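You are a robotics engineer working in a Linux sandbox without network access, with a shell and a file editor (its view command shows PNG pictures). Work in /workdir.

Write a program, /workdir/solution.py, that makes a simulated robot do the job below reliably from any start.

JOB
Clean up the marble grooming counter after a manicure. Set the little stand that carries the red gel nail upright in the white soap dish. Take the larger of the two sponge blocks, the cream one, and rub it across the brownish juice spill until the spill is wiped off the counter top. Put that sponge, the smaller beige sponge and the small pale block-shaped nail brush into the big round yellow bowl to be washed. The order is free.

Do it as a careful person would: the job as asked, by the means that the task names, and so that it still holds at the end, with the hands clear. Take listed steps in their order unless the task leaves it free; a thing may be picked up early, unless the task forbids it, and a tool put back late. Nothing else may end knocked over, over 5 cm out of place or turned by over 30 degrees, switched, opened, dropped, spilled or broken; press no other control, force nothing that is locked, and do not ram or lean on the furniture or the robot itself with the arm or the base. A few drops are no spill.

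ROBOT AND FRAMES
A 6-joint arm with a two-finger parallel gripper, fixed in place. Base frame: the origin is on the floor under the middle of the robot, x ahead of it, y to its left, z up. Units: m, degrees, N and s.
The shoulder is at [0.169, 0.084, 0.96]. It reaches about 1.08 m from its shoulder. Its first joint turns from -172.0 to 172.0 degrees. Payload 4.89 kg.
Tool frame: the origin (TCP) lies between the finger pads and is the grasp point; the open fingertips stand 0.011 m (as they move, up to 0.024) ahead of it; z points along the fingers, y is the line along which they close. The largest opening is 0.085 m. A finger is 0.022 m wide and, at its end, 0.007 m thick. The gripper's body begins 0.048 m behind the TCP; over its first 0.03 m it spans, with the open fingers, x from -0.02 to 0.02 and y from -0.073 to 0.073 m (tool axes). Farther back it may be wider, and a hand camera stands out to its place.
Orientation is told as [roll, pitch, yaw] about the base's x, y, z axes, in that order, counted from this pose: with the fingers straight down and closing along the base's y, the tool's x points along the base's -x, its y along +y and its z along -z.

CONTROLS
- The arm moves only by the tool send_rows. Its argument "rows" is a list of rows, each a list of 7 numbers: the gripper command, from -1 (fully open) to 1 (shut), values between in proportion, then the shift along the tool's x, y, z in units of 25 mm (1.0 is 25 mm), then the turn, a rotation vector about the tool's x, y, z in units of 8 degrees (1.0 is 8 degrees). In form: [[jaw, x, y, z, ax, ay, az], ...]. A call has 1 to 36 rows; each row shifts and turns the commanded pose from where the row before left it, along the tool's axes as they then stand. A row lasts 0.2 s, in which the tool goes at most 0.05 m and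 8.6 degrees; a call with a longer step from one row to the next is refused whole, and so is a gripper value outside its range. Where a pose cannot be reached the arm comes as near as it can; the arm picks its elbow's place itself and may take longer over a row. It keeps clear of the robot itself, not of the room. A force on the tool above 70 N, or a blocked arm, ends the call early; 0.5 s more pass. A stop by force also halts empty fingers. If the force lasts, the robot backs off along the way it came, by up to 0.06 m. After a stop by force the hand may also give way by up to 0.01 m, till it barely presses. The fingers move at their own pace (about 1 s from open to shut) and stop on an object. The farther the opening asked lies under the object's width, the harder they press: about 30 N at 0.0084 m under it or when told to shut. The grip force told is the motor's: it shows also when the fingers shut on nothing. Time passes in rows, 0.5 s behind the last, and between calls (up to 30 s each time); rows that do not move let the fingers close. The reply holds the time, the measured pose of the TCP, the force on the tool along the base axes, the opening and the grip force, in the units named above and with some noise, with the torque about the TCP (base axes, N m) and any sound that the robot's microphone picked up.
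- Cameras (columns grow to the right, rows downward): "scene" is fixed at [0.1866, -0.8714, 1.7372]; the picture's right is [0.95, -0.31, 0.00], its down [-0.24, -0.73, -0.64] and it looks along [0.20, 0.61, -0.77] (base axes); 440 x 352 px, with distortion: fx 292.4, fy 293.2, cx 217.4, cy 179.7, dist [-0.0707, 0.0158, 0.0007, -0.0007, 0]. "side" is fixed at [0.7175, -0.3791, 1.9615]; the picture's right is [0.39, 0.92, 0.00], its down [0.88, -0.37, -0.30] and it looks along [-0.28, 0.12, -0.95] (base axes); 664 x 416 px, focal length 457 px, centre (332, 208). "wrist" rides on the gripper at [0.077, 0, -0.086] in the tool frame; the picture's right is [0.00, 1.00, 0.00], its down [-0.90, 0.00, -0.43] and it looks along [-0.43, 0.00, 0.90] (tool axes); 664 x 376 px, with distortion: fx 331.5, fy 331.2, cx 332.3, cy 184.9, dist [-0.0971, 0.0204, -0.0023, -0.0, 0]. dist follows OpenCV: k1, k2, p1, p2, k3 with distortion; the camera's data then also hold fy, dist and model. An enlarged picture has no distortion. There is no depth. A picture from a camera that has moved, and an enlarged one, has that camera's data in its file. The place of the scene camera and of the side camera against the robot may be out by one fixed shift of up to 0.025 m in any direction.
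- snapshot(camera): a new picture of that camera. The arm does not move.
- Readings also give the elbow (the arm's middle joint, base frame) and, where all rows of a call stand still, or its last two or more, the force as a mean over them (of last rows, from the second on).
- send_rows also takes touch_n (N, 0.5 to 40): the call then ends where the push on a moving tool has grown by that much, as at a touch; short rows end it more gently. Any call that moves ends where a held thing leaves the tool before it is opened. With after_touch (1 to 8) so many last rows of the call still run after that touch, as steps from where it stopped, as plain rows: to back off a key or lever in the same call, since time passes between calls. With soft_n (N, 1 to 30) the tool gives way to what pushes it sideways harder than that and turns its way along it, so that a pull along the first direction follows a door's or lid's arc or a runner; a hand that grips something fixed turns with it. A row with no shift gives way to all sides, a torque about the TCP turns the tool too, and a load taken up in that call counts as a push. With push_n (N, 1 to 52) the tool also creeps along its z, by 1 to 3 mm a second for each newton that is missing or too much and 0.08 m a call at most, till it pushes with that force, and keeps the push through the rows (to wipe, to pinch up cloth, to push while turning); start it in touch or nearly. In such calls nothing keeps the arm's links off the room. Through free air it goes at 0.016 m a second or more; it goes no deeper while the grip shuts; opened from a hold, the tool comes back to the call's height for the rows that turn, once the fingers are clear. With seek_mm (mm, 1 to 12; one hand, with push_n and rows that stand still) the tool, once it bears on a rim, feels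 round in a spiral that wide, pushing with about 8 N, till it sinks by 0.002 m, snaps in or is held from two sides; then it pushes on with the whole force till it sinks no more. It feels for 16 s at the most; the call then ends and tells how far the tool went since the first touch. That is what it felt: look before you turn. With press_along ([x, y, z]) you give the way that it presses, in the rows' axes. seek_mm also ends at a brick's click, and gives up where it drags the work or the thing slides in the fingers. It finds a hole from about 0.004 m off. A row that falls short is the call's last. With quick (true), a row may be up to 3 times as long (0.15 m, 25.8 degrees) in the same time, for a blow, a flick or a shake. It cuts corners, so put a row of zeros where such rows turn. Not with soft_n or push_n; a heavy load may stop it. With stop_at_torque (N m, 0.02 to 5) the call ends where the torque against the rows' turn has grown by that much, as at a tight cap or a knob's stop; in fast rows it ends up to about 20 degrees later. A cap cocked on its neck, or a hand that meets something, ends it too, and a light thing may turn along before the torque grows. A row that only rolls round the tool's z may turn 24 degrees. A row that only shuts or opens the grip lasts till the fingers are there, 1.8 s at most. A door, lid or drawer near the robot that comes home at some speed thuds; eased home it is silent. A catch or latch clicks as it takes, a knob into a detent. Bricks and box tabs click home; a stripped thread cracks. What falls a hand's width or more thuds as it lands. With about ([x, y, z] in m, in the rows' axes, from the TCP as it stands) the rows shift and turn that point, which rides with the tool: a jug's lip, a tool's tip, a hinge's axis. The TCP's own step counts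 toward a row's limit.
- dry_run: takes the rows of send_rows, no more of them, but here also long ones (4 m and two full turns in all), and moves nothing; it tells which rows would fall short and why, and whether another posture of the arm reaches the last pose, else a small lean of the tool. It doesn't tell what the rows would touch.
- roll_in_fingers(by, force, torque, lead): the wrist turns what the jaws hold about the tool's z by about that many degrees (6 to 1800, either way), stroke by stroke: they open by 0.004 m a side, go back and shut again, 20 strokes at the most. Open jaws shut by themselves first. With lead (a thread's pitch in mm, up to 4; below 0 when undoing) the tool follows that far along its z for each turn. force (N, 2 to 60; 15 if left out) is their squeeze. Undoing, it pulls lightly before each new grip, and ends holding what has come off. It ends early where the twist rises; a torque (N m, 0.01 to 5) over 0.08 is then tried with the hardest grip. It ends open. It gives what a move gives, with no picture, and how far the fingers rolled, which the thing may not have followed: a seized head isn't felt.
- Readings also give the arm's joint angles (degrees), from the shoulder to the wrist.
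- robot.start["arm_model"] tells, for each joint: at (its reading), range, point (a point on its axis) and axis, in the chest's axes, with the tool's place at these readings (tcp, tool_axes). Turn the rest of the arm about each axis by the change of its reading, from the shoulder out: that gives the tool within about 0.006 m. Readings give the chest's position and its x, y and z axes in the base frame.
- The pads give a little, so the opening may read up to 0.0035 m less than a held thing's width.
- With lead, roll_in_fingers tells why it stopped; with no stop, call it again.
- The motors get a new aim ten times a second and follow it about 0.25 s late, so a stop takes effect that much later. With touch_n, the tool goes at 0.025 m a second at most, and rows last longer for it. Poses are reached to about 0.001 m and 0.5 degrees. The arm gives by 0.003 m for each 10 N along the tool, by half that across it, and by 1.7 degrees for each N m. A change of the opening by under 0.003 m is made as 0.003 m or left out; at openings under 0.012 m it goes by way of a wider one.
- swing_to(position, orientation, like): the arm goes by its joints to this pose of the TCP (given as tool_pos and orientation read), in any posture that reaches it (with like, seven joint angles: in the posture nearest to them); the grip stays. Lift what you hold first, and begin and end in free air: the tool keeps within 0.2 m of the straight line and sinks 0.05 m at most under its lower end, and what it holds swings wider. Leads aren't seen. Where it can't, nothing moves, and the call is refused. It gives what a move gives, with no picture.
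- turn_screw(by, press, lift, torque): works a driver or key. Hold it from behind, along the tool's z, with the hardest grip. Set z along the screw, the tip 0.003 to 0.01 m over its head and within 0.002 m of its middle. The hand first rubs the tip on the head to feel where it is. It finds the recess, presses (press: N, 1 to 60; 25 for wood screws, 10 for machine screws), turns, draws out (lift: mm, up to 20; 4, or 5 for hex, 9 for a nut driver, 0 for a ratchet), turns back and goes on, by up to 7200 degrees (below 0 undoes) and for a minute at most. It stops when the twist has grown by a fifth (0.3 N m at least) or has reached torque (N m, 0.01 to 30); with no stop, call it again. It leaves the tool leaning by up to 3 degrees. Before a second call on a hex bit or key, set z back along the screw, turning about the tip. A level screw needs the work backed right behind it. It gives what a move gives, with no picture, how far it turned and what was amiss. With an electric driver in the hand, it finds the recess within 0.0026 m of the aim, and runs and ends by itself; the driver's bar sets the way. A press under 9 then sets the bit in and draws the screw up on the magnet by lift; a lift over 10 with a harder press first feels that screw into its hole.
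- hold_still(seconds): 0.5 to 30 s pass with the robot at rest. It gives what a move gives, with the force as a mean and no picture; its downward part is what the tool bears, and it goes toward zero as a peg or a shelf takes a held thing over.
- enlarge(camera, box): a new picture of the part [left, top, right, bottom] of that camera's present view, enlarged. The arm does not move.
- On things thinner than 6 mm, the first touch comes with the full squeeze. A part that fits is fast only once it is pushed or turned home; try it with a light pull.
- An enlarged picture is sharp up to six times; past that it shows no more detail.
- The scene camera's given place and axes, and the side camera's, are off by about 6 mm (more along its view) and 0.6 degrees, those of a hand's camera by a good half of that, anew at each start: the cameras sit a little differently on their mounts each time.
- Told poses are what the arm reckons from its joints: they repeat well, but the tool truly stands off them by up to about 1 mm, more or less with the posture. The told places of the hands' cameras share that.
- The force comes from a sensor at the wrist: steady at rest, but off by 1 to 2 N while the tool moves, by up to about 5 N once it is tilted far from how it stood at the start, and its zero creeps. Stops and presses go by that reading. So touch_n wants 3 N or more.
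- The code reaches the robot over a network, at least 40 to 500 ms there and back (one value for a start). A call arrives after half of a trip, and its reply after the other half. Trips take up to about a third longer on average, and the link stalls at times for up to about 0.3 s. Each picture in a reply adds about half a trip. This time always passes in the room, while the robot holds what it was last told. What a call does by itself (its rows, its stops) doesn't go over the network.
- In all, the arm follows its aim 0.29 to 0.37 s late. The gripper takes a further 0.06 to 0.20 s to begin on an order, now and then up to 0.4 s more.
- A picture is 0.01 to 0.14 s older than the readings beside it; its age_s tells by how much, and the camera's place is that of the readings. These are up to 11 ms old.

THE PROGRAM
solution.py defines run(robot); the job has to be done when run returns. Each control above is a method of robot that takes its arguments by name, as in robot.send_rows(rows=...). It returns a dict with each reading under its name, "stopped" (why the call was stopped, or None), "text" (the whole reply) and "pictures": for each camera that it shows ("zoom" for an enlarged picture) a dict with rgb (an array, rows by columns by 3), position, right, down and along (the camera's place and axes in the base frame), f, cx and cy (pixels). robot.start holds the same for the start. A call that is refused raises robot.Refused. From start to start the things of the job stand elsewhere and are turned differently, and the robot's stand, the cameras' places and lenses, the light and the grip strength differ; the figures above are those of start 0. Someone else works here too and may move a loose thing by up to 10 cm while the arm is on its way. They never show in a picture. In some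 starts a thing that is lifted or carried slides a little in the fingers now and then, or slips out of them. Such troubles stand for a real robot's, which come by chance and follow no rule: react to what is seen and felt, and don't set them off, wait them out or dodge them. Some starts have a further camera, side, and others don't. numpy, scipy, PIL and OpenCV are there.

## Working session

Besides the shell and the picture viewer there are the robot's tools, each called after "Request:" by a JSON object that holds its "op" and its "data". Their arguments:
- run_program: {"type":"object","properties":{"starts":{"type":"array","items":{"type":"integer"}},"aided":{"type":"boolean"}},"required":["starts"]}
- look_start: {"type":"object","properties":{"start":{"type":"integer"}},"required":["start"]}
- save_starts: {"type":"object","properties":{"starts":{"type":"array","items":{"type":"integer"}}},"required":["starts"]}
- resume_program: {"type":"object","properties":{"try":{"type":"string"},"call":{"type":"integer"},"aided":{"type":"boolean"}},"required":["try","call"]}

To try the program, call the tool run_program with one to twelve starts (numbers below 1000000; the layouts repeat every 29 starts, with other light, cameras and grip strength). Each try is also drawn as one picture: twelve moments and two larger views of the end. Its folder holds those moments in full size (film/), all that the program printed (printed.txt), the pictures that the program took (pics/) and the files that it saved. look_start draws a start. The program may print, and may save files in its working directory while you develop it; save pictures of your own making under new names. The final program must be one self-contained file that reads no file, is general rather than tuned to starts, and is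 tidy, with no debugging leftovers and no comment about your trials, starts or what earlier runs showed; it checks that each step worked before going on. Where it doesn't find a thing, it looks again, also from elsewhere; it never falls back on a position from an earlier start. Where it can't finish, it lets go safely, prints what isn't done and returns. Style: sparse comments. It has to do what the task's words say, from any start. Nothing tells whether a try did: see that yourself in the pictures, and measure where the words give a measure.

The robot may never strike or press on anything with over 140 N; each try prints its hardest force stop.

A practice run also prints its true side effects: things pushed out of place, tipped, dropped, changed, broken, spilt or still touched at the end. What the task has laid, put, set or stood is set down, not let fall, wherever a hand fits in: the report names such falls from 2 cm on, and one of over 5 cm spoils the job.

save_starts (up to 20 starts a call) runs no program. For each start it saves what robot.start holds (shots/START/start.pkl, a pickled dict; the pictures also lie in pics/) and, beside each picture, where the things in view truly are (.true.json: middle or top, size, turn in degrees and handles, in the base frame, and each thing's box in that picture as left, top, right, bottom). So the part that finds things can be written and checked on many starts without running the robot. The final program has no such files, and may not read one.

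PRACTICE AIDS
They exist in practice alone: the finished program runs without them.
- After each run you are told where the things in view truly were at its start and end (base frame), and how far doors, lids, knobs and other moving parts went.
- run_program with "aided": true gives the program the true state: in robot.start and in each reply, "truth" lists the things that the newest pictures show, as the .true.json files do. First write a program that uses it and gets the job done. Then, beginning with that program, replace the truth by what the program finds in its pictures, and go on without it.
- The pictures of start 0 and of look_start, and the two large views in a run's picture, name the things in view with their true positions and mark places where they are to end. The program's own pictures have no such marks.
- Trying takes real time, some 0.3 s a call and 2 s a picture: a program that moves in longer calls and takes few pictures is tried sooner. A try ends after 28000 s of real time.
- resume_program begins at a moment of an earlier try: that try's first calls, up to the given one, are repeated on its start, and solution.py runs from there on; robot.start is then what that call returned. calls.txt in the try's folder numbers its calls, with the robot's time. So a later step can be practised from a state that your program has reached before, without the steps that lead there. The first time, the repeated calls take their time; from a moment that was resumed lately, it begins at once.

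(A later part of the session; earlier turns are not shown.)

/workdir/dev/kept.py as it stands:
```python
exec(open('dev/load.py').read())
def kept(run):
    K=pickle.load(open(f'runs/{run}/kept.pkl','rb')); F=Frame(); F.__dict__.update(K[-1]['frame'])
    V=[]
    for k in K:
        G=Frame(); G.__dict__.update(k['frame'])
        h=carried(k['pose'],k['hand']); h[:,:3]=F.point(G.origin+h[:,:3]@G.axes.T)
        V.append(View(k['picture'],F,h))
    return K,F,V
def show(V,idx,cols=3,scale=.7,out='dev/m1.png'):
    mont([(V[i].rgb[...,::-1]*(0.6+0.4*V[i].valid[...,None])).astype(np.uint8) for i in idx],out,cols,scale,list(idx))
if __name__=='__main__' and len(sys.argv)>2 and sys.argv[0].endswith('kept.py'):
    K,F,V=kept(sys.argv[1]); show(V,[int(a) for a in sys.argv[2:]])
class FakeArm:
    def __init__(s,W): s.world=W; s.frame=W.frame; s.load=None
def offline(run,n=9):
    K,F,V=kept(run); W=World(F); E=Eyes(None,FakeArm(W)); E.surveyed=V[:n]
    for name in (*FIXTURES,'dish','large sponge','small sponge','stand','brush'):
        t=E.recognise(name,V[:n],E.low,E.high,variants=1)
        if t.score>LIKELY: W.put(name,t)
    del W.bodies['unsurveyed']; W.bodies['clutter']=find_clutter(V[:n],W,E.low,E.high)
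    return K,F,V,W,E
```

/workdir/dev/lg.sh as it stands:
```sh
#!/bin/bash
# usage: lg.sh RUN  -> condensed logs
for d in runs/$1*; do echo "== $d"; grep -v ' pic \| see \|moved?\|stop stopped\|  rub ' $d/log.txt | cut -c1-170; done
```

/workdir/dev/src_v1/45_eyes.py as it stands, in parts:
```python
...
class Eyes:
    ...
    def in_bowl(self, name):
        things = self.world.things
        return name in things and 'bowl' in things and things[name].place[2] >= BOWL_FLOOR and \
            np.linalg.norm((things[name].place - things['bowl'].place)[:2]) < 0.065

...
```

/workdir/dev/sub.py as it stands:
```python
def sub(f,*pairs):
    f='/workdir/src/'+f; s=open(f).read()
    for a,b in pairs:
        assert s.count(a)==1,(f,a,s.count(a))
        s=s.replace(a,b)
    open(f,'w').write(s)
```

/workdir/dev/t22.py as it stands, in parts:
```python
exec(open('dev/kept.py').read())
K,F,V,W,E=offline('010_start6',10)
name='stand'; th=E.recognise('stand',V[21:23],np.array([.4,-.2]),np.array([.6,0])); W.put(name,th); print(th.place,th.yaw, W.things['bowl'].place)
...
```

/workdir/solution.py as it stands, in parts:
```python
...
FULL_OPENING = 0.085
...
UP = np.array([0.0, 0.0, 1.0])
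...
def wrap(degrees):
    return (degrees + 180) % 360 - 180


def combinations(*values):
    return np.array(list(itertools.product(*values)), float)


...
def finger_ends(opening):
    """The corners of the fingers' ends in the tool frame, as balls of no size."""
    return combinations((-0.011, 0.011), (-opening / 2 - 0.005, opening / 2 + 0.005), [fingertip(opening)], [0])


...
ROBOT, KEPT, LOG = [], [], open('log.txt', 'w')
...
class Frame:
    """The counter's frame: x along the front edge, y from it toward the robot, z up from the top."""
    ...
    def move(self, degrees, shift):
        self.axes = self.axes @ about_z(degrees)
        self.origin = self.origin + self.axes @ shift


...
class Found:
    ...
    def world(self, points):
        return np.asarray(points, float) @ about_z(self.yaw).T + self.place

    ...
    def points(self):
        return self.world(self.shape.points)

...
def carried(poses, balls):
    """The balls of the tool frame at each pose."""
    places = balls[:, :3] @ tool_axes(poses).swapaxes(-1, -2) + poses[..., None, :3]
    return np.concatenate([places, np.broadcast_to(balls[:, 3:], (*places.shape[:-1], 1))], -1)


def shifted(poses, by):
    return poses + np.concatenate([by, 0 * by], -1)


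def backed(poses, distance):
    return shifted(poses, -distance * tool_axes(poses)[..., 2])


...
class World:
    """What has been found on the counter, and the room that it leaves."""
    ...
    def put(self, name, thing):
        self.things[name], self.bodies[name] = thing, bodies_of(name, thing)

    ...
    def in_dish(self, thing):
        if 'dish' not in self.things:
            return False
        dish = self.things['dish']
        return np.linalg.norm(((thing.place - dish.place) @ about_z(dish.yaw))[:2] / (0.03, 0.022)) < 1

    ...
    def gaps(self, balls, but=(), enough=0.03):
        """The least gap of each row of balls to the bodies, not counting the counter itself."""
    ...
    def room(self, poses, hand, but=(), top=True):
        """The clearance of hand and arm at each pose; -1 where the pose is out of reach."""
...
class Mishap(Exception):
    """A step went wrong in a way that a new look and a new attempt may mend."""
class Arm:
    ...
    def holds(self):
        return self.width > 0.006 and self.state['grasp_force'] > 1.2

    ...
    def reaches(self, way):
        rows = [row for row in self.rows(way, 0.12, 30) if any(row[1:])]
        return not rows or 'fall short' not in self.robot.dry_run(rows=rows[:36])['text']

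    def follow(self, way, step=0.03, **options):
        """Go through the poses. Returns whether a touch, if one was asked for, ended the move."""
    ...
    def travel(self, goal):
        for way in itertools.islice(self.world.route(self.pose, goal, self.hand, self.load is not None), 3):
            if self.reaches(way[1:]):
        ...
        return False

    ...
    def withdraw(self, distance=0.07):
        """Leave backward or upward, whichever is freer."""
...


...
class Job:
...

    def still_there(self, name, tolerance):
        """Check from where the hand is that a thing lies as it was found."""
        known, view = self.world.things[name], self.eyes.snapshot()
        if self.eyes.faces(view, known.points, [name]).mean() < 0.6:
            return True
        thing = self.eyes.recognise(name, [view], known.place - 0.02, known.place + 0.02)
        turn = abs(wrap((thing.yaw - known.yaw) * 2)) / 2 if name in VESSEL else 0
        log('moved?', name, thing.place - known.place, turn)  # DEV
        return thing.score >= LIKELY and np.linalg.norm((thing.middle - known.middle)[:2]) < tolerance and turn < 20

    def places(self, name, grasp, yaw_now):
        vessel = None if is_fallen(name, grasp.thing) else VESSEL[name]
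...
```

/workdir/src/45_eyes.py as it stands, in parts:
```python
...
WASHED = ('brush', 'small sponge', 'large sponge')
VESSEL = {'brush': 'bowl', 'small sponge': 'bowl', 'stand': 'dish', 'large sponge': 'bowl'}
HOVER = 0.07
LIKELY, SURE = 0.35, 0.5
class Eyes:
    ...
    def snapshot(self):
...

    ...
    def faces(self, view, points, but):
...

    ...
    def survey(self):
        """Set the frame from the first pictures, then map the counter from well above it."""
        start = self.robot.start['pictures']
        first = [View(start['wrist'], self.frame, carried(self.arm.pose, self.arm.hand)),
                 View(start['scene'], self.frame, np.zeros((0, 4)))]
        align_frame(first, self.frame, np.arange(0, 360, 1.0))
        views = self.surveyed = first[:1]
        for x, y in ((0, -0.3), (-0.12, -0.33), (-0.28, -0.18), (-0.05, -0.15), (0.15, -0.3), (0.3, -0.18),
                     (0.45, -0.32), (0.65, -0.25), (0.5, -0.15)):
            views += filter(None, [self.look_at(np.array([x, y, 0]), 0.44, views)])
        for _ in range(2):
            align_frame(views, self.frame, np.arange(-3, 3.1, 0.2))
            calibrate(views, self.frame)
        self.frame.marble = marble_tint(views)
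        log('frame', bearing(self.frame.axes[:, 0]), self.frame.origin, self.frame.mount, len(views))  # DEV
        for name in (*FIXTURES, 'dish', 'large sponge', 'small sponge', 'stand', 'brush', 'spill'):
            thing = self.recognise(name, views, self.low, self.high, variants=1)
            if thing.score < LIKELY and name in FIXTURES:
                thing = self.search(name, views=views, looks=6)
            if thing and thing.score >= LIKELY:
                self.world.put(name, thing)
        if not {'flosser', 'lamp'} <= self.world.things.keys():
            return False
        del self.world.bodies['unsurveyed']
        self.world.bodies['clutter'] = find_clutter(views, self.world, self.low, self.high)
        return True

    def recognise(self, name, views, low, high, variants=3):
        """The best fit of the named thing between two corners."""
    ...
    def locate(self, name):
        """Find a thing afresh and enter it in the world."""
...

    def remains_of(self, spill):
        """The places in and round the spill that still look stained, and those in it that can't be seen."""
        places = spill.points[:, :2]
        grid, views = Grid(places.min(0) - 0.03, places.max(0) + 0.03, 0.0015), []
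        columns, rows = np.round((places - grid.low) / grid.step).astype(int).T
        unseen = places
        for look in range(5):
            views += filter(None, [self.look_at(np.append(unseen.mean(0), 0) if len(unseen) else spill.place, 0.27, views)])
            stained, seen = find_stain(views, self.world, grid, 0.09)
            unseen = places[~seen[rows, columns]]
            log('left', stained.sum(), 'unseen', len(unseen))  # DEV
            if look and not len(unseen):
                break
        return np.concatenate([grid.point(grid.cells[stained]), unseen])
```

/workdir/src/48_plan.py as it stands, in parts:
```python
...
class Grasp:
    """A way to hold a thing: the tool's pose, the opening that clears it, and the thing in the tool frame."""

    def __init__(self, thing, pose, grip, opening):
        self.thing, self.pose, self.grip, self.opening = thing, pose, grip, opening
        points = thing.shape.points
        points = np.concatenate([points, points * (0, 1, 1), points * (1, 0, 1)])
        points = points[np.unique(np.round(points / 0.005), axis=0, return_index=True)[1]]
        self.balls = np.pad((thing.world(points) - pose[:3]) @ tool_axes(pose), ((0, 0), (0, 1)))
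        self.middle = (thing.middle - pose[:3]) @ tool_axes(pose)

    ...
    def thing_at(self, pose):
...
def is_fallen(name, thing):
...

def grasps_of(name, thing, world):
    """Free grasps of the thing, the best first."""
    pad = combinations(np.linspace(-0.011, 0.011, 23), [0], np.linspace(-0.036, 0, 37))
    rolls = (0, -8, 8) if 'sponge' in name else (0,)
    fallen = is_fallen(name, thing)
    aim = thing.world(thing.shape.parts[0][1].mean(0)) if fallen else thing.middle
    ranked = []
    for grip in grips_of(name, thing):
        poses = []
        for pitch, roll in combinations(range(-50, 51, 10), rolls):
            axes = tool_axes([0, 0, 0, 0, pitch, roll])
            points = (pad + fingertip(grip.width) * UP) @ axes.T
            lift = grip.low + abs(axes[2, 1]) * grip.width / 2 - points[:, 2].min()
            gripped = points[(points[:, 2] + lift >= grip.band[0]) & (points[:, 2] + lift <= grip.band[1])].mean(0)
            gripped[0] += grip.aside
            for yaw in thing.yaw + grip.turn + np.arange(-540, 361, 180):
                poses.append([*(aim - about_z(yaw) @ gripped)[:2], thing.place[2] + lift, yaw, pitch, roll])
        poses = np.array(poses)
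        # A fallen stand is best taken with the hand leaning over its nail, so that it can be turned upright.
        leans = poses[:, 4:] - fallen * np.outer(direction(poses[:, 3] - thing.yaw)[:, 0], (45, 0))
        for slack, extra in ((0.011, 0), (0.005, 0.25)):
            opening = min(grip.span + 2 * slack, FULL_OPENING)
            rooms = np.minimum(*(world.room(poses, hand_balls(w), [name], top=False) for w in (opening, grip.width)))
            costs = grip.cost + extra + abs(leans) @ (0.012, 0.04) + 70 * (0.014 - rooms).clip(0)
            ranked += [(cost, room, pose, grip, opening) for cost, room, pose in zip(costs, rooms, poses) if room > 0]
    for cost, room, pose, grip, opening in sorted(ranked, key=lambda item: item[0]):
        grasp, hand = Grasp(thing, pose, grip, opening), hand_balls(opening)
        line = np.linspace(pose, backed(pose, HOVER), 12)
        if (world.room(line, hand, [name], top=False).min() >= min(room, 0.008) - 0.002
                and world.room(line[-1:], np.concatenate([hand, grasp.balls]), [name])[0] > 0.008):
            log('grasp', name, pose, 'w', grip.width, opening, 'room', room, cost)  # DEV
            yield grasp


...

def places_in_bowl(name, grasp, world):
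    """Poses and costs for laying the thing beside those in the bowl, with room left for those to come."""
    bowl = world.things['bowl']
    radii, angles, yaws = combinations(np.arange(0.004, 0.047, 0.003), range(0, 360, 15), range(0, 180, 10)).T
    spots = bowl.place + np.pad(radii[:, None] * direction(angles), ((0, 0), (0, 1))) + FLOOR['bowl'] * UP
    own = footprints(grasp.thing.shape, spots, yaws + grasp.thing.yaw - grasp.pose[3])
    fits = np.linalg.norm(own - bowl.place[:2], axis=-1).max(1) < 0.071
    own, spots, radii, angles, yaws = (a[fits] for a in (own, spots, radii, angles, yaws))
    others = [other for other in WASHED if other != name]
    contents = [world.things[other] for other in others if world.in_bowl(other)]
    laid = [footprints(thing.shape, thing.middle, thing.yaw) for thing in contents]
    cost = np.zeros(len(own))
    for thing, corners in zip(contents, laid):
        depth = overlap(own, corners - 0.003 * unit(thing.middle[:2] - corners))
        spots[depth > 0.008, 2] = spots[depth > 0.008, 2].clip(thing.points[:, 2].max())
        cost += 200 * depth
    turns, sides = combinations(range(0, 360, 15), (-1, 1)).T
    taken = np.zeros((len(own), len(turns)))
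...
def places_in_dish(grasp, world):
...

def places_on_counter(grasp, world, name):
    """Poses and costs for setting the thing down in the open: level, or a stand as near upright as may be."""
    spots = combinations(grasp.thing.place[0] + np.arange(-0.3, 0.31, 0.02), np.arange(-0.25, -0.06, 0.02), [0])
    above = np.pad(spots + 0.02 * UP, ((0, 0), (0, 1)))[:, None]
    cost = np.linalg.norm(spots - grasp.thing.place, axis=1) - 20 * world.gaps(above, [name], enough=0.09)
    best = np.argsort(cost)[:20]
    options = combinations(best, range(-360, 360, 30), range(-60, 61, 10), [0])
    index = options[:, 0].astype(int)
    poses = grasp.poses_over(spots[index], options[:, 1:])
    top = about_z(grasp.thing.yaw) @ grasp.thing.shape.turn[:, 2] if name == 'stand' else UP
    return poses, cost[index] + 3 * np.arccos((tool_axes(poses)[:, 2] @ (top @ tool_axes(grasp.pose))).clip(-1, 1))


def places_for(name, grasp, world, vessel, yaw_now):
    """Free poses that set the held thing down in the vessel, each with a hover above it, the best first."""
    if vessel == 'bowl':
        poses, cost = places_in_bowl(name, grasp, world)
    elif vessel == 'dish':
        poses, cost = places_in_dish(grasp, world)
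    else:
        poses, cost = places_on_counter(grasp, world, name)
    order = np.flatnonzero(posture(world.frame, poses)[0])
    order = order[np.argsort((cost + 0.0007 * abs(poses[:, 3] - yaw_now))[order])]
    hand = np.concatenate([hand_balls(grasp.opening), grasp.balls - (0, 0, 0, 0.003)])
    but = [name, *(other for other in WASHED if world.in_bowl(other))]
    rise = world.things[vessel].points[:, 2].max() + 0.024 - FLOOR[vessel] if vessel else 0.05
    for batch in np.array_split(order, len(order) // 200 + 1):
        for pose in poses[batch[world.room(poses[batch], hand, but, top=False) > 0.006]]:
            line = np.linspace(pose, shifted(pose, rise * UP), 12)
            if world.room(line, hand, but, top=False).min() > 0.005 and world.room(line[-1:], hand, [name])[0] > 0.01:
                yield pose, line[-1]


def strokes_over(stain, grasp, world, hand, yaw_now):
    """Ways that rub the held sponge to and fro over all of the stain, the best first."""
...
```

```bash
cd /workdir && python - <<'EOF'
import sys; sys.path.insert(0,'dev')
from sub import sub
sub('48_plan.py',
("""    def __init__(self, thing, pose, grip, opening):
        self.thing, self.pose, self.grip, self.opening = thing, pose, grip, opening
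""","""    def __init__(self, name, thing, pose, grip, opening):
        self.name, self.thing, self.pose, self.grip, self.opening = name, thing, pose, grip, opening
"""),
('''def grasps_of(name, thing, world):
    """Free grasps of the thing, the best first."""
''','''def grasps_of(name, world, failed):
    """Free grasps of the thing, the best first; those like a pose that has failed come later."""
    thing = world.things[name]
'''),
("combinations(range(-50, 51, 10), rolls)","combinations(range(-50, 51, 5), rolls)"),
("""        for slack, extra in ((0.011, 0), (0.005, 0.25)):
""","""        cost = grip.cost + abs(leans) @ (0.012, 0.04)
        cost += sum(0.4 * (abs(poses - pose) < (0.008, 0.008, 1, 10, 7, 7)).all(1) for pose in failed)
        for slack, extra in ((0.011, 0), (0.005, 0.25)):
"""),
("""            costs = grip.cost + extra + abs(leans) @ (0.012, 0.04) + 70 * (0.014 - rooms).clip(0)
            ranked += [(cost, room, pose, grip, opening) for cost, room, pose in zip(costs, rooms, poses) if room > 0]
""","""            costs = cost + extra + 70 * (0.014 - rooms).clip(0) + 200 * (0.005 - rooms).clip(0)
            ranked += [(costs[i], rooms[i], poses[i], grip, opening) for i in np.flatnonzero(rooms > -0.002)]
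"""),
("Grasp(thing, pose, grip, opening), hand_balls","Grasp(name, thing, pose, grip, opening), hand_balls"),
("def places_in_bowl(name, grasp, world):","def places_in_bowl(grasp, world):"),
("if other != name]\n    contents","if other != grasp.name]\n    contents"),
("def places_on_counter(grasp, world, name):","def places_on_counter(grasp, world):"),
("world.gaps(above, [name], enough=0.09)","world.gaps(above, enough=0.09)"),
("if name == 'stand' else UP","if grasp.name == 'stand' else UP"),
("def places_for(name, grasp, world, vessel, yaw_now):","def places_for(grasp, world, vessel, yaw_now):"),
("""    if vessel == 'bowl':
        poses, cost = places_in_bowl(name, grasp, world)
    elif vessel == 'dish':
        poses, cost = places_in_dish(grasp, world)
    else:
        poses, cost = places_on_counter(grasp, world, name)
""","""    poses, cost = {'bowl': places_in_bowl, 'dish': places_in_dish, None: places_on_counter}[vessel](grasp, world)
"""),
("    but = [name, *(other for other in WASHED if world.in_bowl(other))]\n","    but = [other for other in WASHED if world.in_bowl(other)]\n"),
("world.room(line[-1:], hand, [name])[0] > 0.01","world.room(line[-1:], hand)[0] > 0.01"))
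EOF
cat > src/50_job.py <<'EOF'
UNDONE = {'brush': 'the nail brush is not in the bowl', 'small sponge': 'the small sponge is not in the bowl',
          'stand': 'the stand with the red nail is not upright in the dish', 'spill': 'the spill is not wiped off',
          'large sponge': 'the large sponge is not in the bowl'}
PASSES = 6


class Job:
    def __init__(self, robot):
        self.world = World(Frame())
        self.arm = Arm(robot, self.world)
        self.eyes = Eyes(robot, self.arm)
        self.troubles = (Mishap, robot.Refused)
        self.done = dict.fromkeys(UNDONE, False)
        self.passes = 0
        self.failed_grasps = []

    def has_to_wipe(self, name):
        return name == 'large sponge' and 'spill' in self.world.things and self.passes < PASSES

    def at_goal(self, name):
        thing = self.world.things[name]
        return self.world.in_bowl(name) if name in WASHED else self.world.in_dish(thing) and not is_fallen(name, thing)

    def move_in(self, grasp):
        """Go to the grasp. Fingers that go right down feel for the ground; returns how much higher it lies."""
        arm, feel = self.arm, grasp.grip.low < 0.003
        arm.follow([backed(grasp.pose, 0.04)], 0.012)
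        touched = arm.follow([backed(grasp.pose, -0.014 * feel)], 0.003, touch_n=4)
        rise = carried(arm.pose, finger_ends(arm.width))[:, 2].min() - grasp.thing.place[2] if feel else 0
        log('down', touched, arm.pose - grasp.pose, 'rise', rise)  # DEV
        if abs(rise) > 0.006 or touched and arm.pose[2] > grasp.pose[2] + rise + 0.004:
            raise Mishap('the fingers met something')
        if feel:
            arm.follow([shifted(grasp.pose, (rise + 0.0005) * UP)], 0.003)
        return rise

    def pick(self, name):
        arm = self.arm
        for grasp in itertools.islice(grasps_of(name, self.world, self.failed_grasps), 25):
            hover, grip = backed(grasp.pose, HOVER), grasp.grip
            arm.grip(grasp.opening)
            if arm.travel(hover) and arm.reaches([grasp.pose]):
                break
        else:
            raise Mishap('there is no free grasp')
        self.failed_grasps.append(grasp.pose)
        if not self.eyes.still_there(name, 0.004):
            raise Mishap('it lies elsewhere')
        rise, soft = self.move_in(grasp), 'sponge' in name
        arm.grip(0.6 * grip.span if soft else 0)
        log('grip', arm.width, arm.state['grasp_force'])  # DEV
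        if not (arm.holds() and (soft or grip.width - 0.004 < arm.width < grip.span + 0.006)):
            arm.grip(grasp.opening)
            raise Mishap('the grip missed')
        clear = min(max(grip.span + 0.004, arm.width + 0.009), FULL_OPENING)
        arm.load = Grasp(name, grasp.thing, shifted(arm.pose, -rise * UP), grip, clear)
        del self.world.things[name], self.world.bodies[name]
        if grasp.thing.place[2] == 0:
            self.world.frame.move(0, rise * UP)
        arm.follow([shifted(arm.pose, 0.003 * UP), hover], 0.012)
        self.failed_grasps.clear()

    def carry(self, vessels):
        """Bring the held thing over a place in the first vessel that has one; None stands for the open counter."""
        arm = self.arm
        for vessel in vessels:
            for pose, hover in itertools.islice(places_for(arm.load, self.world, vessel, arm.pose[3]), 8):
                if arm.travel(hover) and arm.reaches([pose]):
                    return vessel, pose, hover
        raise Mishap('there is no free place')

    def place(self):
        arm, name = self.arm, self.arm.load.name
        vessel, pose, hover = self.carry([None] if is_fallen(name, arm.load.thing) else [VESSEL[name], None])
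        if vessel and not self.eyes.still_there(vessel, 0.006):
            self.eyes.locate(vessel)
            raise Mishap(f'the {vessel} stands elsewhere')
        touched = arm.follow([shifted(pose, -0.035 * UP)], 0.003, touch_n=3.5)
        log('set', name, vessel, touched, pose, arm.pose - pose)  # DEV
        if not touched or arm.pose[2] > pose[2] + (0.02 if name == 'stand' else 0.035):
            arm.follow([hover], 0.012)
            self.eyes.locate(VESSEL[name])
            raise Mishap('it did not come to rest in its place')
        self.let_go()

    def set_aside(self):
        """Set the held thing down on a free part of the counter, or else right below."""
        arm = self.arm
        with contextlib.suppress(*self.troubles):
            self.carry([None])
        with contextlib.suppress(*self.troubles):
            arm.follow([shifted(arm.pose, -arm.pose[2] * UP)], 0.003, touch_n=4)
        with contextlib.suppress(*self.troubles):
            self.let_go()

    def let_go(self):
        arm, load = self.arm, self.arm.load
        thing, arm.load = load.thing_at(arm.pose), None
        arm.grip(load.opening)
        try:
            arm.withdraw(0.09)
        finally:
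            self.world.put(load.name, thing)

    def rub(self, stain):
        arm = self.arm
        for way in strokes_over(stain, arm.load, self.world, arm.hand, arm.pose[3])[:6]:
            if arm.travel(shifted(way[0], 0.04 * UP)):
                break
        else:
            raise Mishap('there is no room to wipe')
        touched = arm.follow([shifted(way[0], -0.02 * UP)], 0.003, touch_n=3.5)
        log('wipe', touched, way[0], arm.pose - way[0], len(way))  # DEV
        if not touched or arm.pose[2] > way[0, 2] + 0.02:
            raise Mishap('the sponge did not meet the top')
        for pose in way[1:]:
            arm.follow([np.array([*pose[:2], arm.pose[2], *pose[3:]])], 0.015, push_n=6)
            log('  rub', arm.pose[2], arm.state['contact_force'], arm.state['grasp_force'])  # DEV
        arm.follow([shifted(arm.pose, 0.05 * UP)], 0.015)

    def wipe(self):
        spill = self.world.things['spill']
        stain = spill.points[:, :2]
        while self.passes < PASSES:
            self.passes += 1
            self.rub(stain)
            stain = self.eyes.remains_of(spill)
            if len(stain) < 10:
                self.done['spill'] = True
                del self.world.things['spill']
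                return

    def recover(self):
        arm, load = self.arm, self.arm.load
        if load is not None and not arm.holds():
            thing, arm.load = load.thing_at(arm.pose), None
            thing.place[2] = 0
            self.world.things[load.name] = thing
        if arm.pose[2] < 0.08:
            arm.withdraw(0.05)

    def advance(self, name):
        """Take the next step with a thing. Returns False when there is nothing more to do for it."""
        if self.arm.load is None:
            if name == 'large sponge' and not self.passes:
                self.eyes.locate('spill')
            if not (VESSEL[name] in self.world.things or self.eyes.locate(VESSEL[name])) or not self.eyes.locate(name):
                return False
            self.done[name] = self.at_goal(name)
            if self.done[name] and not self.has_to_wipe(name):
                return False
            self.done[name] = False
            self.pick(name)
        if self.has_to_wipe(name):
            self.wipe()
        self.place()
        return True

    def clear_away(self, name):
        for _ in range(10):
            try:
                if not self.advance(name):
                    return
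            except self.troubles as trouble:
                print(f'{name}: {trouble}')
                log('MISHAP', name, trouble, self.arm.pose, self.arm.width, self.arm.state['grasp_force'])  # DEV
                with contextlib.suppress(*self.troubles):
                    self.recover()
        if self.arm.load is not None:
            self.set_aside()

    def work(self):
        self.eyes.survey()
        for name in VESSEL:
            self.clear_away(name)
        self.eyes.locate('dish')
        for name in VESSEL:
            if name == 'stand' or not self.done[name]:
                self.clear_away(name)


def run(robot):
    job = Job(robot)
    ROBOT.append(job)  # DEV
    try:
        job.work()
    except Exception as error:
        log(__import__('traceback').format_exc())  # DEV
        print(f'Cannot go on: {error}')
        if job.arm.load is not None:
            job.set_aside()
    pickle.dump(KEPT, open('kept.pkl', 'wb'))  # DEV
    undone = [words for name, words in UNDONE.items() if not job.done[name]]
    print('Not done, or not seen to be: ' + '; '.join(undone) + '.' if undone else 'All done.')
EOF
python - <<'EOF'
import sys; sys.path.insert(0,'/workdir/dev')
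from sub import sub
sub('45_eyes.py',
("""        if not {'flosser', 'lamp'} <= self.world.things.keys():
            return False
""","""        if not {'flosser', 'lamp'} <= self.world.things.keys():
            raise Mishap('the appliances that the arm has to keep clear of were not found')
"""),
("""self.low, self.high)
        return True

    def recognise""","""self.low, self.high)

    def recognise"""),
("""    def remains_of(self, spill):""",'''    def still_there(self, name, tolerance):
        """Check from where the hand is that a thing lies as it was found."""
        known, view = self.world.things[name], self.snapshot()
        if self.faces(view, known.points, [name]).mean() < 0.6:
            return True
        thing = self.recognise(name, [view], known.place - 0.02, known.place + 0.02)
        turn = abs(wrap((thing.yaw - known.yaw) * 2)) / 2 if name in VESSEL else 0
        log('moved?', name, thing.place - known.place, turn)  # DEV
        return thing.score >= LIKELY and np.linalg.norm((thing.middle - known.middle)[:2]) < tolerance and turn < 20

    def remains_of(self, spill):'''))
EOF
python dev/build.py && python -m pyflakes solution.py 2>/dev/null | head; python - <<'EOF'
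exec(open('dev/kept.py').read())
K,F,V,W,E=offline('010_start6',10)
name='stand'; th=E.recognise('stand',V[21:23],np.array([.4,-.2]),np.array([.6,0])); W.put(name,th); print(th.place,th.yaw)
log=lambda *a:print(*a[2:])
t=time.time()
G=list(itertools.islice(grasps_of(name,W,[]),3)); print(time.time()-t)
del W.bodies[name]
for g in G:
    g.opening=g.grip.span+.006
    print('   dish',next(places_for(g,W,'dish',g.pose[3]),[None])[0],'counter',next(places_for(g,W,None,g.pose[3]),[None])[0])
EOF
```

```text
[ 0.4945 -0.119   0.    ] 117.0
[ 0.5063 -0.1165  0.0445 12.     30.      0.    ] w 0.0132 0.047563850576500075 room 0.003193680439793315 2.4738543596581524
[ 0.5073 -0.1163  0.0441 12.     35.      0.    ] w 0.0132 0.047563850576500075 room 0.002691334514206304 2.6694877595666453
[ 0.498  -0.1183  0.0266 12.     30.      0.    ] w 0.034 0.056 room 0.0013069599417974398 2.6871208157146915
0.8408122062683105
   dish [-0.2724 -0.0785  0.0531 18.     22.      0.    ] counter [ 0.5545 -0.0579  0.0445 90.     30.      0.    ]
   dish [-0.2714 -0.0782  0.0529 18.     27.      0.    ] counter [ 0.5637 -0.0647  0.0466 30.     30.      0.    ]
   dish None counter [ 0.5576 -0.0682  0.0266 30.     30.      0.    ]
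```

Request:
{"op": "run_program", "data": {"starts": [6,3,4,9,5,10]}}

```text
start 6: the program ran to its end; ended at 336 s after 202 calls; force stops 0; side effects: none; picture: runs/011_start6/film.png
truly, at the start (base frame, m): gel nail stand middle [0.701, -0.002, 0.856], turned 70.0 degrees; soap dish top [0.127, -0.523, 0.845], turned -45.0 degrees; face sponge middle [0.425, -0.707, 0.855]; spinbowl top [0.643, -0.078, 0.844], turned -45.0 degrees; makeup sponge middle [0.389, -0.318, 0.854]; nail brush middle [0.473, -0.445, 0.846], turned 40.0 degrees; flosser wand middle [0.435, -0.534, 1.056], turned -135.0 degrees; nail lamp button middle [0.608, -0.367, 0.932], slid to -0.0 (shut 0.0, open 0.003)
truly, at the end (base frame, m): gel nail stand middle [0.131, -0.519, 0.86], turned 72.0 degrees; soap dish top [0.127, -0.523, 0.845], turned -45.0 degrees; face sponge middle [0.64, -0.097, 0.859]; spinbowl top [0.647, -0.076, 0.844], turned -45.0 degrees; makeup sponge middle [0.685, -0.053, 0.858]; nail brush middle [0.618, -0.047, 0.85], turned 42.0 degrees; soap dish middle [0.127, -0.523, 0.863], turned -45.0 degrees; hair dryer switch middle [0.104, -0.726, 0.882], turned to -0.0 degrees (shut 0.0, open 50.0); hair dryer middle [0.148, -0.692, 0.882], turned 175.0 degrees; hairbrush middle [-0.062, -0.686, 0.86], turned -130.0 degrees; flosser hose middle [0.413, -0.611, 0.918]; flosser wand middle [0.435, -0.534, 1.056], turned -135.0 degrees; flosser dial middle [0.453, -0.509, 0.89], turned to 0.0 degrees (shut 0.0, open 180.0); creams drawer middle [0.129, -0.676, 0.65], slid to 0.0 (shut 0.0, open 0.343); hair dryer cord middle [0.139, -0.913, 0.855]; water flosser middle [0.502, -0.558, 0.929], turned -135.0 degrees
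truly, parts that move: nail lamp button slides from 0 (shut) to 3 (open) mm: -0 at the start, -0 to -0 on the way, -0 at the end; demister switch turns from 0 (shut) to 50 (open) degrees: -0 at the start, -0 to -0 on the way, -0 at the end; flosser dial turns from 0 (shut) to 180 (open) degrees: 0 at the start, 0 to 0 on the way, 0 at the end; hair dryer switch turns from 0 (shut) to 50 (open) degrees: -0 at the start, -0 to -0 on the way, -0 at the end; roller heater switch turns from 0 (shut) to 50 (open) degrees: -0 at the start, -0 to -0 on the way, -0 at the end; roller heater lid turns from 0 (shut) to 105 (open) degrees: -0 at the start, -0 to -0 on the way, -0 at the end; wax warmer lid turns from 0 (shut) to 105 (open) degrees: -0 at the start, -0 to -0 on the way, -0 at the end; wax warmer dial turns from 0 (shut) to 180 (open) degrees: 0 at the start, 0 to 0 on the way, 0 at the end
small sponge: the bowl stands elsewhere
stand: it lies elsewhere
All done.

start 3: the program ran to its end; ended at 356 s after 203 calls; force stops 0; side effects: none; picture: runs/011_start3/film.png
truly, at the start (base frame, m): gel nail stand middle [0.783, 0.058, 0.856], turned 88.0 degrees; soap dish top [0.34, -0.452, 0.845], turned -45.0 degrees; face sponge middle [0.637, -0.636, 0.855]; spinbowl top [0.856, -0.007, 0.844], turned -45.0 degrees; makeup sponge middle [0.601, -0.247, 0.854]; nail brush middle [0.598, -0.341, 0.846], turned 96.0 degrees
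truly, at the end (base frame, m): gel nail stand middle [0.335, -0.456, 0.86], turned 175.0 degrees; soap dish top [0.34, -0.452, 0.845], turned -45.0 degrees; face sponge middle [0.854, -0.036, 0.859]; spinbowl top [0.856, -0.007, 0.844], turned -45.0 degrees; makeup sponge middle [0.874, 0.029, 0.858]; nail brush middle [0.834, 0.027, 0.85], turned 85.0 degrees; soap dish middle [0.34, -0.452, 0.863], turned -45.0 degrees; hair dryer middle [0.36, -0.621, 0.882], turned 175.0 degrees; flosser hose middle [0.625, -0.54, 0.918]; flosser wand middle [0.647, -0.463, 1.056], turned -135.0 degrees; flosser dial middle [0.665, -0.439, 0.89], turned to 0.0 degrees (shut 0.0, open 180.0); hairbrush middle [0.15, -0.616, 0.86], turned -130.0 degrees; water flosser middle [0.714, -0.488, 0.929], turned -135.0 degrees; creams drawer middle [0.341, -0.605, 0.65], slid to 0.0 (shut 0.0, open 0.343); demister switch middle [0.697, -0.668, 1.125], turned to -0.0 degrees (shut 0.0, open 50.0); water flosser plug middle [0.748, -0.649, 0.97], turned -135.0 degrees
truly, parts that move: hair dryer switch turns from 0 (shut) to 50 (open) degrees: -0 at the start, -0 to -0 on the way, -0 at the end; demister switch turns from 0 (shut) to 50 (open) degrees: -0 at the start, -0 to -0 on the way, -0 at the end; flosser dial turns from 0 (shut) to 180 (open) degrees: 0 at the start, 0 to 0 on the way, 0 at the end; nail lamp button slides from 0 (shut) to 3 (open) mm: -0 at the start, -0 to -0 on the way, -0 at the end; roller heater switch turns from 0 (shut) to 50 (open) degrees: -0 at the start, -0 to -0 on the way, -0 at the end; roller heater lid turns from 0 (shut) to 105 (open) degrees: -0 at the start, -0 to -0 on the way, -0 at the end; towel warmer dial turns from 0 (shut) to 180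 (open) degrees: 0 at the start, 0 to 0 on the way, 0 at the end; curlers drawer slides from 0 (shut) to 343 (open) mm: 0 at the start, 0 to 0 on the way, 0 at the end
brush: the grip missed
All done.

start 4: the program ran to its end; ended at 1095 s after 752 calls; force stops 0; side effects: facesponge was laid on the spill, not wiped over it; picture: runs/011_start4/film.png
truly, at the start (base frame, m): gel nail stand middle [0.65, -0.004, 0.856], turned 175.0 degrees; soap dish top [0.234, -0.488, 0.845], turned -45.0 degrees; face sponge middle [0.531, -0.672, 0.855]; spinbowl top [0.754, -0.044, 0.844], turned -45.0 degrees; makeup sponge middle [0.495, -0.283, 0.854]; nail brush middle [0.395, -0.274, 0.846], turned 151.0 degrees; soap dish middle [0.234, -0.488, 0.863], turned -45.0 degrees
truly, at the end (base frame, m): gel nail stand middle [0.47, -0.236, 0.856], turned 90.0 degrees; soap dish top [0.234, -0.488, 0.845], turned -45.0 degrees; face sponge middle [0.765, -0.072, 0.859]; spinbowl top [0.754, -0.044, 0.844], turned -45.0 degrees; makeup sponge middle [0.726, -0.022, 0.858]; nail brush middle [0.336, -0.339, 0.846], turned 153.0 degrees; gel nail stand middle [0.559, -0.177, 0.856], turned -123.0 degrees; nail lamp button middle [0.714, -0.332, 0.932], slid to -0.0 (shut 0.0, open 0.003); flosser dial middle [0.559, -0.474, 0.89], turned to 0.0 degrees (shut 0.0, open 180.0); nail lamp middle [0.728, -0.304, 0.884], turned -135.0 degrees; drip bowl middle [0.754, -0.044, 0.884], turned -45.0 degrees; curlers drawer middle [0.65, -0.225, 0.65], slid to 0.0 (shut 0.0, open 0.343); flosser wand middle [0.541, -0.498, 1.056], turned -135.0 degrees; water flosser middle [0.608, -0.523, 0.929], turned -135.0 degrees; flosser hose middle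 [0.519, -0.576, 0.918]; soap dish middle [0.234, -0.488, 0.863], turned -45.0 degrees
truly, parts that move: flosser dial turns from 0 (shut) to 180 (open) degrees: 0 at the start, 0 to 0 on the way, 0 at the end; demister switch turns from 0 (shut) to 50 (open) degrees: -0 at the start, -0 to -0 on the way, -0 at the end; nail lamp button slides from 0 (shut) to 3 (open) mm: -0 at the start, -0 to -0 on the way, -0 at the end; hair dryer switch turns from 0 (shut) to 50 (open) degrees: -0 at the start, -0 to -0 on the way, -0 at the end; roller heater switch turns from 0 (shut) to 50 (open) degrees: -0 at the start, -0 to -0 on the way, -0 at the end; roller heater lid turns from 0 (shut) to 105 (open) degrees: -0 at the start, -0 to -0 on the way, -0 at the end; wax warmer lid turns from 0 (shut) to 105 (open) degrees: -0 at the start, -0 to -0 on the way, -0 at the end; wax warmer dial turns from 0 (shut) to 180 (open) degrees: 0 at the start, 0 to 0 on the way, 0 at the end
brush: it lies elsewhere
brush: it lies elsewhere
brush: it lies elsewhere
brush: it lies elsewhere
brush: it lies elsewhere
brush: the fingers met something
brush: it lies elsewhere
brush: the fingers met something
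brush: it lies elsewhere
brush: it lies elsewhere
small sponge: it lies elsewhere
small sponge: it lies elsewhere
small sponge: it lies elsewhere
small sponge: it lies elsewhere
small sponge: it lies elsewhere
small sponge: it lies elsewhere
small sponge: it lies elsewhere
small sponge: it lies elsewhere
small sponge: it lies elsewhere
small sponge: it lies elsewhere
stand: the fingers met something
stand: it lies elsewhere
stand: it lies elsewhere
stand: it lies elsewhere
stand: the fingers met something
stand: it lies elsewhere
stand: it lies elsewhere
stand: it lies elsewhere
stand: it lies elsewhere
stand: it lies elsewhere
large sponge: there is no room to wipe
large sponge: there is no room to wipe
large sponge: there is no room to wipe
large sponge: there is no room to wipe
large sponge: there is no room to wipe
large sponge: there is no room to wipe
brush: it lies elsewhere
brush: the fingers met something
brush: it lies elsewhere
brush: it lies elsewhere
brush: it lies elsewhere
brush: the fingers met something
brush: the fingers met something
brush: it lies elsewhere
brush: it lies elsewhere
brush: it lies elsewhere
small sponge: it lies elsewhere
stand: the fingers met something
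stand: it lies elsewhere
stand: it lies elsewhere
stand: it lies elsewhere
stand: it lies elsewhere
stand: it lies elsewhere
stand: it lies elsewhere
stand: the dish stands elsewhere
stand: the dish stands elsewhere
stand: the dish stands elsewhere
Not done, or not seen to be: the nail brush is not in the bowl; the stand with the red nail is not upright in the dish; the spill is not wiped off.

start 9: the program ran to its end; ended at 300 s after 178 calls; force stops 0; side effects: none; picture: runs/011_start9/film.png
truly, at the start (base frame, m): gel nail stand middle [0.692, -0.054, 0.856], turned -95.0 degrees; soap dish top [0.269, -0.452, 0.845], turned -45.0 degrees; face sponge middle [0.566, -0.636, 0.855]; spinbowl top [0.792, -0.002, 0.844], turned -45.0 degrees; makeup sponge middle [0.53, -0.247, 0.854]; nail brush middle [0.578, -0.416, 0.846], turned 20.0 degrees; flosser wand middle [0.577, -0.463, 1.056], turned -135.0 degrees; soap dish middle [0.269, -0.452, 0.863], turned -45.0 degrees
truly, at the end (base frame, m): gel nail stand middle [0.267, -0.453, 0.86], turned -59.0 degrees; soap dish top [0.269, -0.452, 0.845], turned -45.0 degrees; face sponge middle [0.818, -0.017, 0.859]; spinbowl top [0.792, -0.002, 0.844], turned -45.0 degrees; makeup sponge middle [0.746, -0.001, 0.858]; nail brush middle [0.783, 0.04, 0.85], turned 14.0 degrees; soap dish middle [0.269, -0.452, 0.863], turned -45.0 degrees; hair dryer switch middle [0.245, -0.655, 0.882], turned to -0.0 degrees (shut 0.0, open 50.0); hair dryer middle [0.289, -0.621, 0.882], turned 175.0 degrees; hairbrush middle [0.079, -0.616, 0.86], turned -130.0 degrees; flosser hose middle [0.554, -0.54, 0.918]; creams drawer middle [0.271, -0.605, 0.65], slid to 0.0 (shut 0.0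, open 0.343); flosser wand middle [0.577, -0.463, 1.056], turned -135.0 degrees; flosser dial middle [0.595, -0.439, 0.89], turned to 0.0 degrees (shut 0.0, open 180.0); hair dryer cord middle [0.28, -0.842, 0.855]; water flosser middle [0.644, -0.488, 0.929], turned -135.0 degrees
truly, parts that move: flosser dial turns from 0 (shut) to 180 (open) degrees: 0 at the start, 0 to 0 on the way, 0 at the end; demister switch turns from 0 (shut) to 50 (open) degrees: -0 at the start, -0 to -0 on the way, -0 at the end; nail lamp button slides from 0 (shut) to 3 (open) mm: -0 at the start, -0 to -0 on the way, -0 at the end; hair dryer switch turns from 0 (shut) to 50 (open) degrees: -0 at the start, -0 to -0 on the way, -0 at the end; roller heater lid turns from 0 (shut) to 105 (open) degrees: -0 at the start, -0 to -0 on the way, -0 at the end; roller heater switch turns from 0 (shut) to 50 (open) degrees: -0 at the start, -0 to -0 on the way, -0 at the end; wax warmer dial turns from 0 (shut) to 180 (open) degrees: 0 at the start, 0 to 0 on the way, 0 at the end; wax warmer lid turns from 0 (shut) to 105 (open) degrees: -0 at the start, -0 to -0 on the way, -0 at the end
All done.

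start 5: the program ran to its end; ended at 421 s after 267 calls; force stops 0; side effects: none; picture: runs/011_start5/film.png
truly, at the start (base frame, m): gel nail stand middle [0.877, -0.048, 0.856], turned 105.0 degrees; soap dish top [0.269, -0.453, 0.845], turned -45.0 degrees; face sponge middle [0.566, -0.636, 0.855]; spinbowl top [0.785, -0.007, 0.844], turned -45.0 degrees; makeup sponge middle [0.53, -0.248, 0.854]; nail brush middle [0.552, -0.339, 0.846], turned -66.0 degrees; flosser wand middle [0.576, -0.463, 1.056], turned -135.0 degrees; soap dish middle [0.269, -0.453, 0.863], turned -45.0 degrees; flosser dial middle [0.594, -0.439, 0.89], turned to 0.0 degrees (shut 0.0, open 180.0); flosser hose middle [0.554, -0.541, 0.918]; water flosser middle [0.643, -0.488, 0.929], turned -135.0 degrees
truly, at the end (base frame, m): gel nail stand middle [0.877, -0.048, 0.856], turned 105.0 degrees; soap dish top [0.269, -0.453, 0.845], turned -45.0 degrees; face sponge middle [0.809, -0.003, 0.859]; spinbowl top [0.785, -0.007, 0.844], turned -45.0 degrees; makeup sponge middle [0.756, -0.045, 0.858]; nail brush middle [0.751, 0.011, 0.85], turned -65.0 degrees; roller heater switch middle [0.93, -0.095, 0.863], turned to -0.0 degrees (shut 0.0, open 50.0); drip bowl middle [0.785, -0.007, 0.884], turned -45.0 degrees; roller heater lid middle [1.026, -0.107, 0.934], turned to -0.0 degrees (shut 0.0, open 105.0); roller heater middle [1.018, -0.099, 0.87], turned -135.0 degrees; nail lamp middle [0.764, -0.269, 0.884], turned -135.0 degrees; nail lamp button middle [0.75, -0.297, 0.932], slid to -0.0 (shut 0.0, open 0.003); heated roller middle [0.933, 0.099, 0.871], turned -45.0 degrees; roller heater cord middle [1.038, -0.239, 0.869];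 roller heater plug middle [1.052, -0.274, 0.97], turned -135.0 degrees; gel nail stand middle [0.594, -0.141, 0.856], turned -123.0 degrees
truly, parts that move: flosser dial turns from 0 (shut) to 180 (open) degrees: 0 at the start, 0 to 0 on the way, 0 at the end; third brown hair serum pump slides from 0 (shut) to 13 (open) mm: -0 at the start, -0 to -0 on the way, -0 at the end; demister switch turns from 0 (shut) to 50 (open) degrees: -0 at the start, -0 to -0 on the way, -0 at the end; hair dryer switch turns from 0 (shut) to 50 (open) degrees: -0 at the start, -0 to -0 on the way, -0 at the end; nail lamp button slides from 0 (shut) to 3 (open) mm: -0 at the start, -0 to -0 on the way, -0 at the end; roller heater lid turns from 0 (shut) to 105 (open) degrees: -0 at the start, -0 to -0 on the way, -0 at the end; roller heater switch turns from 0 (shut) to 50 (open) degrees: -0 at the start, -0 to -0 on the way, -0 at the end; wax warmer dial turns from 0 (shut) to 180 (open) degrees: 0 at the start, 0 to 0 on the way, 0 at the end
stand: there is no free grasp
stand: there is no free grasp
stand: there is no free grasp
stand: there is no free grasp
stand: there is no free grasp
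stand: there is no free grasp
stand: there is no free grasp
stand: there is no free grasp
stand: there is no free grasp
stand: there is no free grasp
stand: there is no free grasp
stand: there is no free grasp
stand: there is no free grasp
stand: there is no free grasp
stand: there is no free grasp
stand: there is no free grasp
stand: there is no free grasp
stand: there is no free grasp
stand: there is no free grasp
stand: there is no free grasp
Not done, or not seen to be: the stand with the red nail is not upright in the dish.

start 10: the program ran to its end; ended at 361 s after 198 calls; force stops 0; side effects: none; picture: runs/011_start10/film.png
truly, at the start (base frame, m): gel nail stand middle [0.759, -0.096, 0.856], turned -79.0 degrees; soap dish top [0.198, -0.452, 0.845], turned -45.0 degrees; face sponge middle [0.495, -0.636, 0.855]; spinbowl top [0.714, -0.007, 0.844], turned -45.0 degrees; makeup sponge middle [0.46, -0.247, 0.854]; nail brush middle [0.413, -0.307, 0.846], turned -149.0 degrees; gel nail stand middle [0.523, -0.141, 0.856], turned -123.0 degrees
truly, at the end (base frame, m): gel nail stand middle [0.193, -0.457, 0.86], turned -156.0 degrees; soap dish top [0.198, -0.452, 0.845], turned -45.0 degrees; face sponge middle [0.701, 0.014, 0.859]; spinbowl top [0.713, -0.008, 0.844], turned -45.0 degrees; makeup sponge middle [0.753, -0.031, 0.858]; nail brush middle [0.688, -0.045, 0.85], turned -155.0 degrees; soap dish middle [0.198, -0.452, 0.863], turned -45.0 degrees; hair dryer middle [0.219, -0.621, 0.882], turned 175.0 degrees; hair dryer switch middle [0.175, -0.655, 0.882], turned to -0.0 degrees (shut 0.0, open 50.0); flosser hose middle [0.483, -0.54, 0.918]; flosser wand middle [0.506, -0.463, 1.056],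 turned -135.0 degrees; flosser dial middle [0.524, -0.439, 0.89], turned to 0.0 degrees (shut 0.0, open 180.0); hairbrush middle [0.008, -0.616, 0.86], turned -130.0 degrees; water flosser middle [0.573, -0.488, 0.929], turned -135.0 degrees; creams drawer middle [0.2, -0.605, 0.65], slid to 0.0 (shut 0.0, open 0.343); gel nail stand middle [0.523, -0.141, 0.856], turned -123.0 degrees
truly, parts that move: demister switch turns from 0 (shut) to 50 (open) degrees: -0 at the start, -0 to -0 on the way, -0 at the end; flosser dial turns from 0 (shut) to 180 (open) degrees: 0 at the start, 0 to 0 on the way, 0 at the end; hair dryer switch turns from 0 (shut) to 50 (open) degrees: -0 at the start, -0 to -0 on the way, -0 at the end; nail lamp button slides from 0 (shut) to 3 (open) mm: -0 at the start, -0 to -0 on the way, -0 at the end; roller heater switch turns from 0 (shut) to 50 (open) degrees: -0 at the start, -0 to -0 on the way, -0 at the end; roller heater lid turns from 0 (shut) to 105 (open) degrees: -0 at the start, -0 to -0 on the way, -0 at the end; wax warmer lid turns from 0 (shut) to 105 (open) degrees: -0 at the start, -0 to -0 on the way, -0 at the end; wax warmer dial turns from 0 (shut) to 180 (open) degrees: 0 at the start, 0 to 0 on the way, 0 at the end
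brush: the grip missed
All done.
```

```bash
cd /workdir && head -42 runs/011_start4/log.txt | cut -c1-140; grep -A3 'frame' runs/011_start5/log.txt | head -3; grep 'stand' runs/011_start5/log.txt | head -8 | cut -c1-150
```

```text
    4 pic 0 [   0.03   -0.17    0.31 -103.    -15.1     0.  ]
    6 pic 1 [  -0.08   -0.14    0.4  -103.    -15.1     0.  ]
    9 pic 2 [  -0.25   -0.05    0.31 -103.    -15.1     0.  ]
   13 pic 3 [  -0.02   -0.02    0.31 -103.1   -14.7    -0.  ]
   16 pic 4 [   0.18   -0.17    0.31 -103.2   -15.      0.1 ]
   19 pic 5 [   0.33   -0.05    0.31 -103.2   -15.1     0.1 ]
   22 pic 6 [   0.49   -0.13    0.4  -103.2   -15.      0.1 ]
   24 pic 7 [   0.68   -0.12    0.31 -103.2   -15.      0.1 ]
   27 pic 8 [   0.53   -0.02    0.31 -103.1   -14.9    -0.3 ]
   27 frame 45.2 [ 0.2944 -0.3161  0.8319] [-0.0034 -0.0013  0.0058  0.      0.0047 -0.0002] 10
   27   see 8 bowl 0 0.96 [ 0.513 -0.136  0.   ] 0
   27   see 8 flosser 0 0.75 [ 0.071 -0.302  0.   ] 0
   27   see 8 lamp 0 0.85 [ 0.281 -0.31   0.   ] 0
   27   see 8 heater 0 0.88 [ 0.611 -0.353  0.   ] 0
   27   see 8 teal stand 0 0.76 [ 0.282 -0.09   0.   ] 104
   27   see 8 dish p 0.85 [-0.17  -0.079  0.   ] 90
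   27   see 8 large sponge 0 0.80 [-0.089 -0.418  0.   ] -5
   27   see 8 small sponge 0 0.85 [ 0.161 -0.12   0.   ] 20
   27   see 8 stand 0 0.17 [-0.343 -0.194  0.   ] 130
   27   see 8 brush 0 0.84 [ 0.096 -0.044  0.   ] 107
   27   see 8 spill p 1.00 [-0.008 -0.119  0.   ] 0
   47 pic 9 [   0.09   -0.05    0.15 -105.2    -0.1     0.1 ]
   47   see 9 brush 0 0.89 [ 0.098 -0.041  0.   ] 106
   50 pic 10 [   0.13   -0.08    0.14 -125.2     0.    -20.2 ]
   50   see 10 brush 0 0.70 [ 0.097 -0.039  0.   ] 106
   50 grasp brush [   0.0965   -0.0395    0.0249 -254.        0.        0.    ] w 0.024 0.046 room 0.03 0
   58 pic 11 [   0.1    -0.04    0.09 -254.     -0.1    -0.1 ]
   58   see 11 brush 0 0.90 [ 0.101 -0.041  0.   ] 106
   58 moved? brush [ 0.0048 -0.0017  0.    ] 0
   58 MISHAP brush it lies elsewhere [   0.0964   -0.0393    0.0945 -254.       -0.1      -0.1   ] 0.0464 0
   60 pic 12 [   0.1    -0.03    0.15 -253.9     0.1     0.  ]
   60   see 12 brush 0 0.88 [ 0.101 -0.042  0.   ] 106
   64 pic 13 [   0.1    -0.04    0.15 -154.2    -0.1     0.  ]
   64   see 13 brush 0 0.67 [ 0.1  -0.04  0.  ] 108
   64 grasp brush [  0.1002  -0.0398   0.0249 -72.       0.       0.    ] w 0.024 0.046 room 0.03 0
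   69 pic 14 [  0.1   -0.04   0.1  -71.9    0.2    0.1 ]
   69   see 14 brush 0 0.91 [ 0.098 -0.043  0.   ] 106
   69 moved? brush [-0.0027 -0.0032  0.    ] 2
   69 MISHAP brush it lies elsewhere [  0.1     -0.0403   0.0959 -71.9      0.2      0.1   ] 0.0464 0.1
   72 pic 15 [  0.1   -0.04   0.15 -72.    -0.1   -0.1 ]
   72   see 15 brush 0 0.89 [ 0.097 -0.042  0.   ] 106
   76 pic 16 [ 0.1  -0.04  0.15 28.   -0.1   0.  ]
   31 frame 45 [ 0.3027 -0.3026  0.841 ] [ 0.0027  0.0009  0.0011 -0.0035  0.0123 -0.0016] 10
   31   see 8 bowl 0 0.96 [ 0.549 -0.132  0.   ] 0
   31   see 8 flosser 0 0.75 [ 0.11  -0.303  0.   ] 0
   31   see 8 teal stand 0 0.75 [ 0.32  -0.091  0.   ] 103
   31   see 8 stand 0 0.23 [-0.278 -0.229  0.   ] 120
  157   see 21 stand 0 0.79 [ 0.584 -0.225  0.   ] 153
  160   see 22 stand 0 0.82 [ 0.585 -0.226  0.   ] 148
  164   see 23 stand 0 0.82 [ 0.585 -0.225  0.   ] 148
  164 MISHAP stand there is no free grasp [   0.5265   -0.2433    0.1312 -209.7      14.9     -19.9   ] 0.0456 0
  168   see 24 stand 0 0.83 [ 0.585 -0.225  0.   ] 153
  172   see 25 stand 0 0.82 [ 0.585 -0.226  0.   ] 146
```

```bash
cd /workdir && grep -A12 'large sponge there is no room' runs/011_start4/log.txt | grep -v 'pic\|see' | tail -8 | cut -c1-130; grep 'wipe T\|wipe F\|left' runs/011_start4/log.txt; python dev/kept.py 011_start5 21 22 23 24 6 7
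```

```text
  631 MISHAP large sponge there is no room to wipe [-0.0852 -0.4188  0.1004 -5.      0.      0.1   ] 0.0391 5.7
  631 MISHAP large sponge there is no room to wipe [-0.0852 -0.4188  0.1004 -5.      0.      0.1   ] 0.0391 5.7
  631 MISHAP large sponge there is no room to wipe [-0.0852 -0.4188  0.1004 -5.      0.      0.1   ] 0.0391 5.7
  631 MISHAP large sponge there is no room to wipe [-0.0852 -0.4188  0.1004 -5.      0.      0.1   ] 0.0391 5.7
  631 MISHAP large sponge there is no room to wipe [-0.0852 -0.4188  0.1004 -5.      0.      0.1   ] 0.0391 5.7
  642 moved? bowl [ 0.0015 -0.002   0.    ] 0
  652 stop stopped in row 4: the force on the tool changed by as much as was asked; the commanded pose now lies on the row's line,
  652 set large sponge bowl True [  0.506   -0.1589   0.0399 -10.       0.      -9.0334] [ 0.0005  0.0009 -0.001  -0.     -0.1    
```

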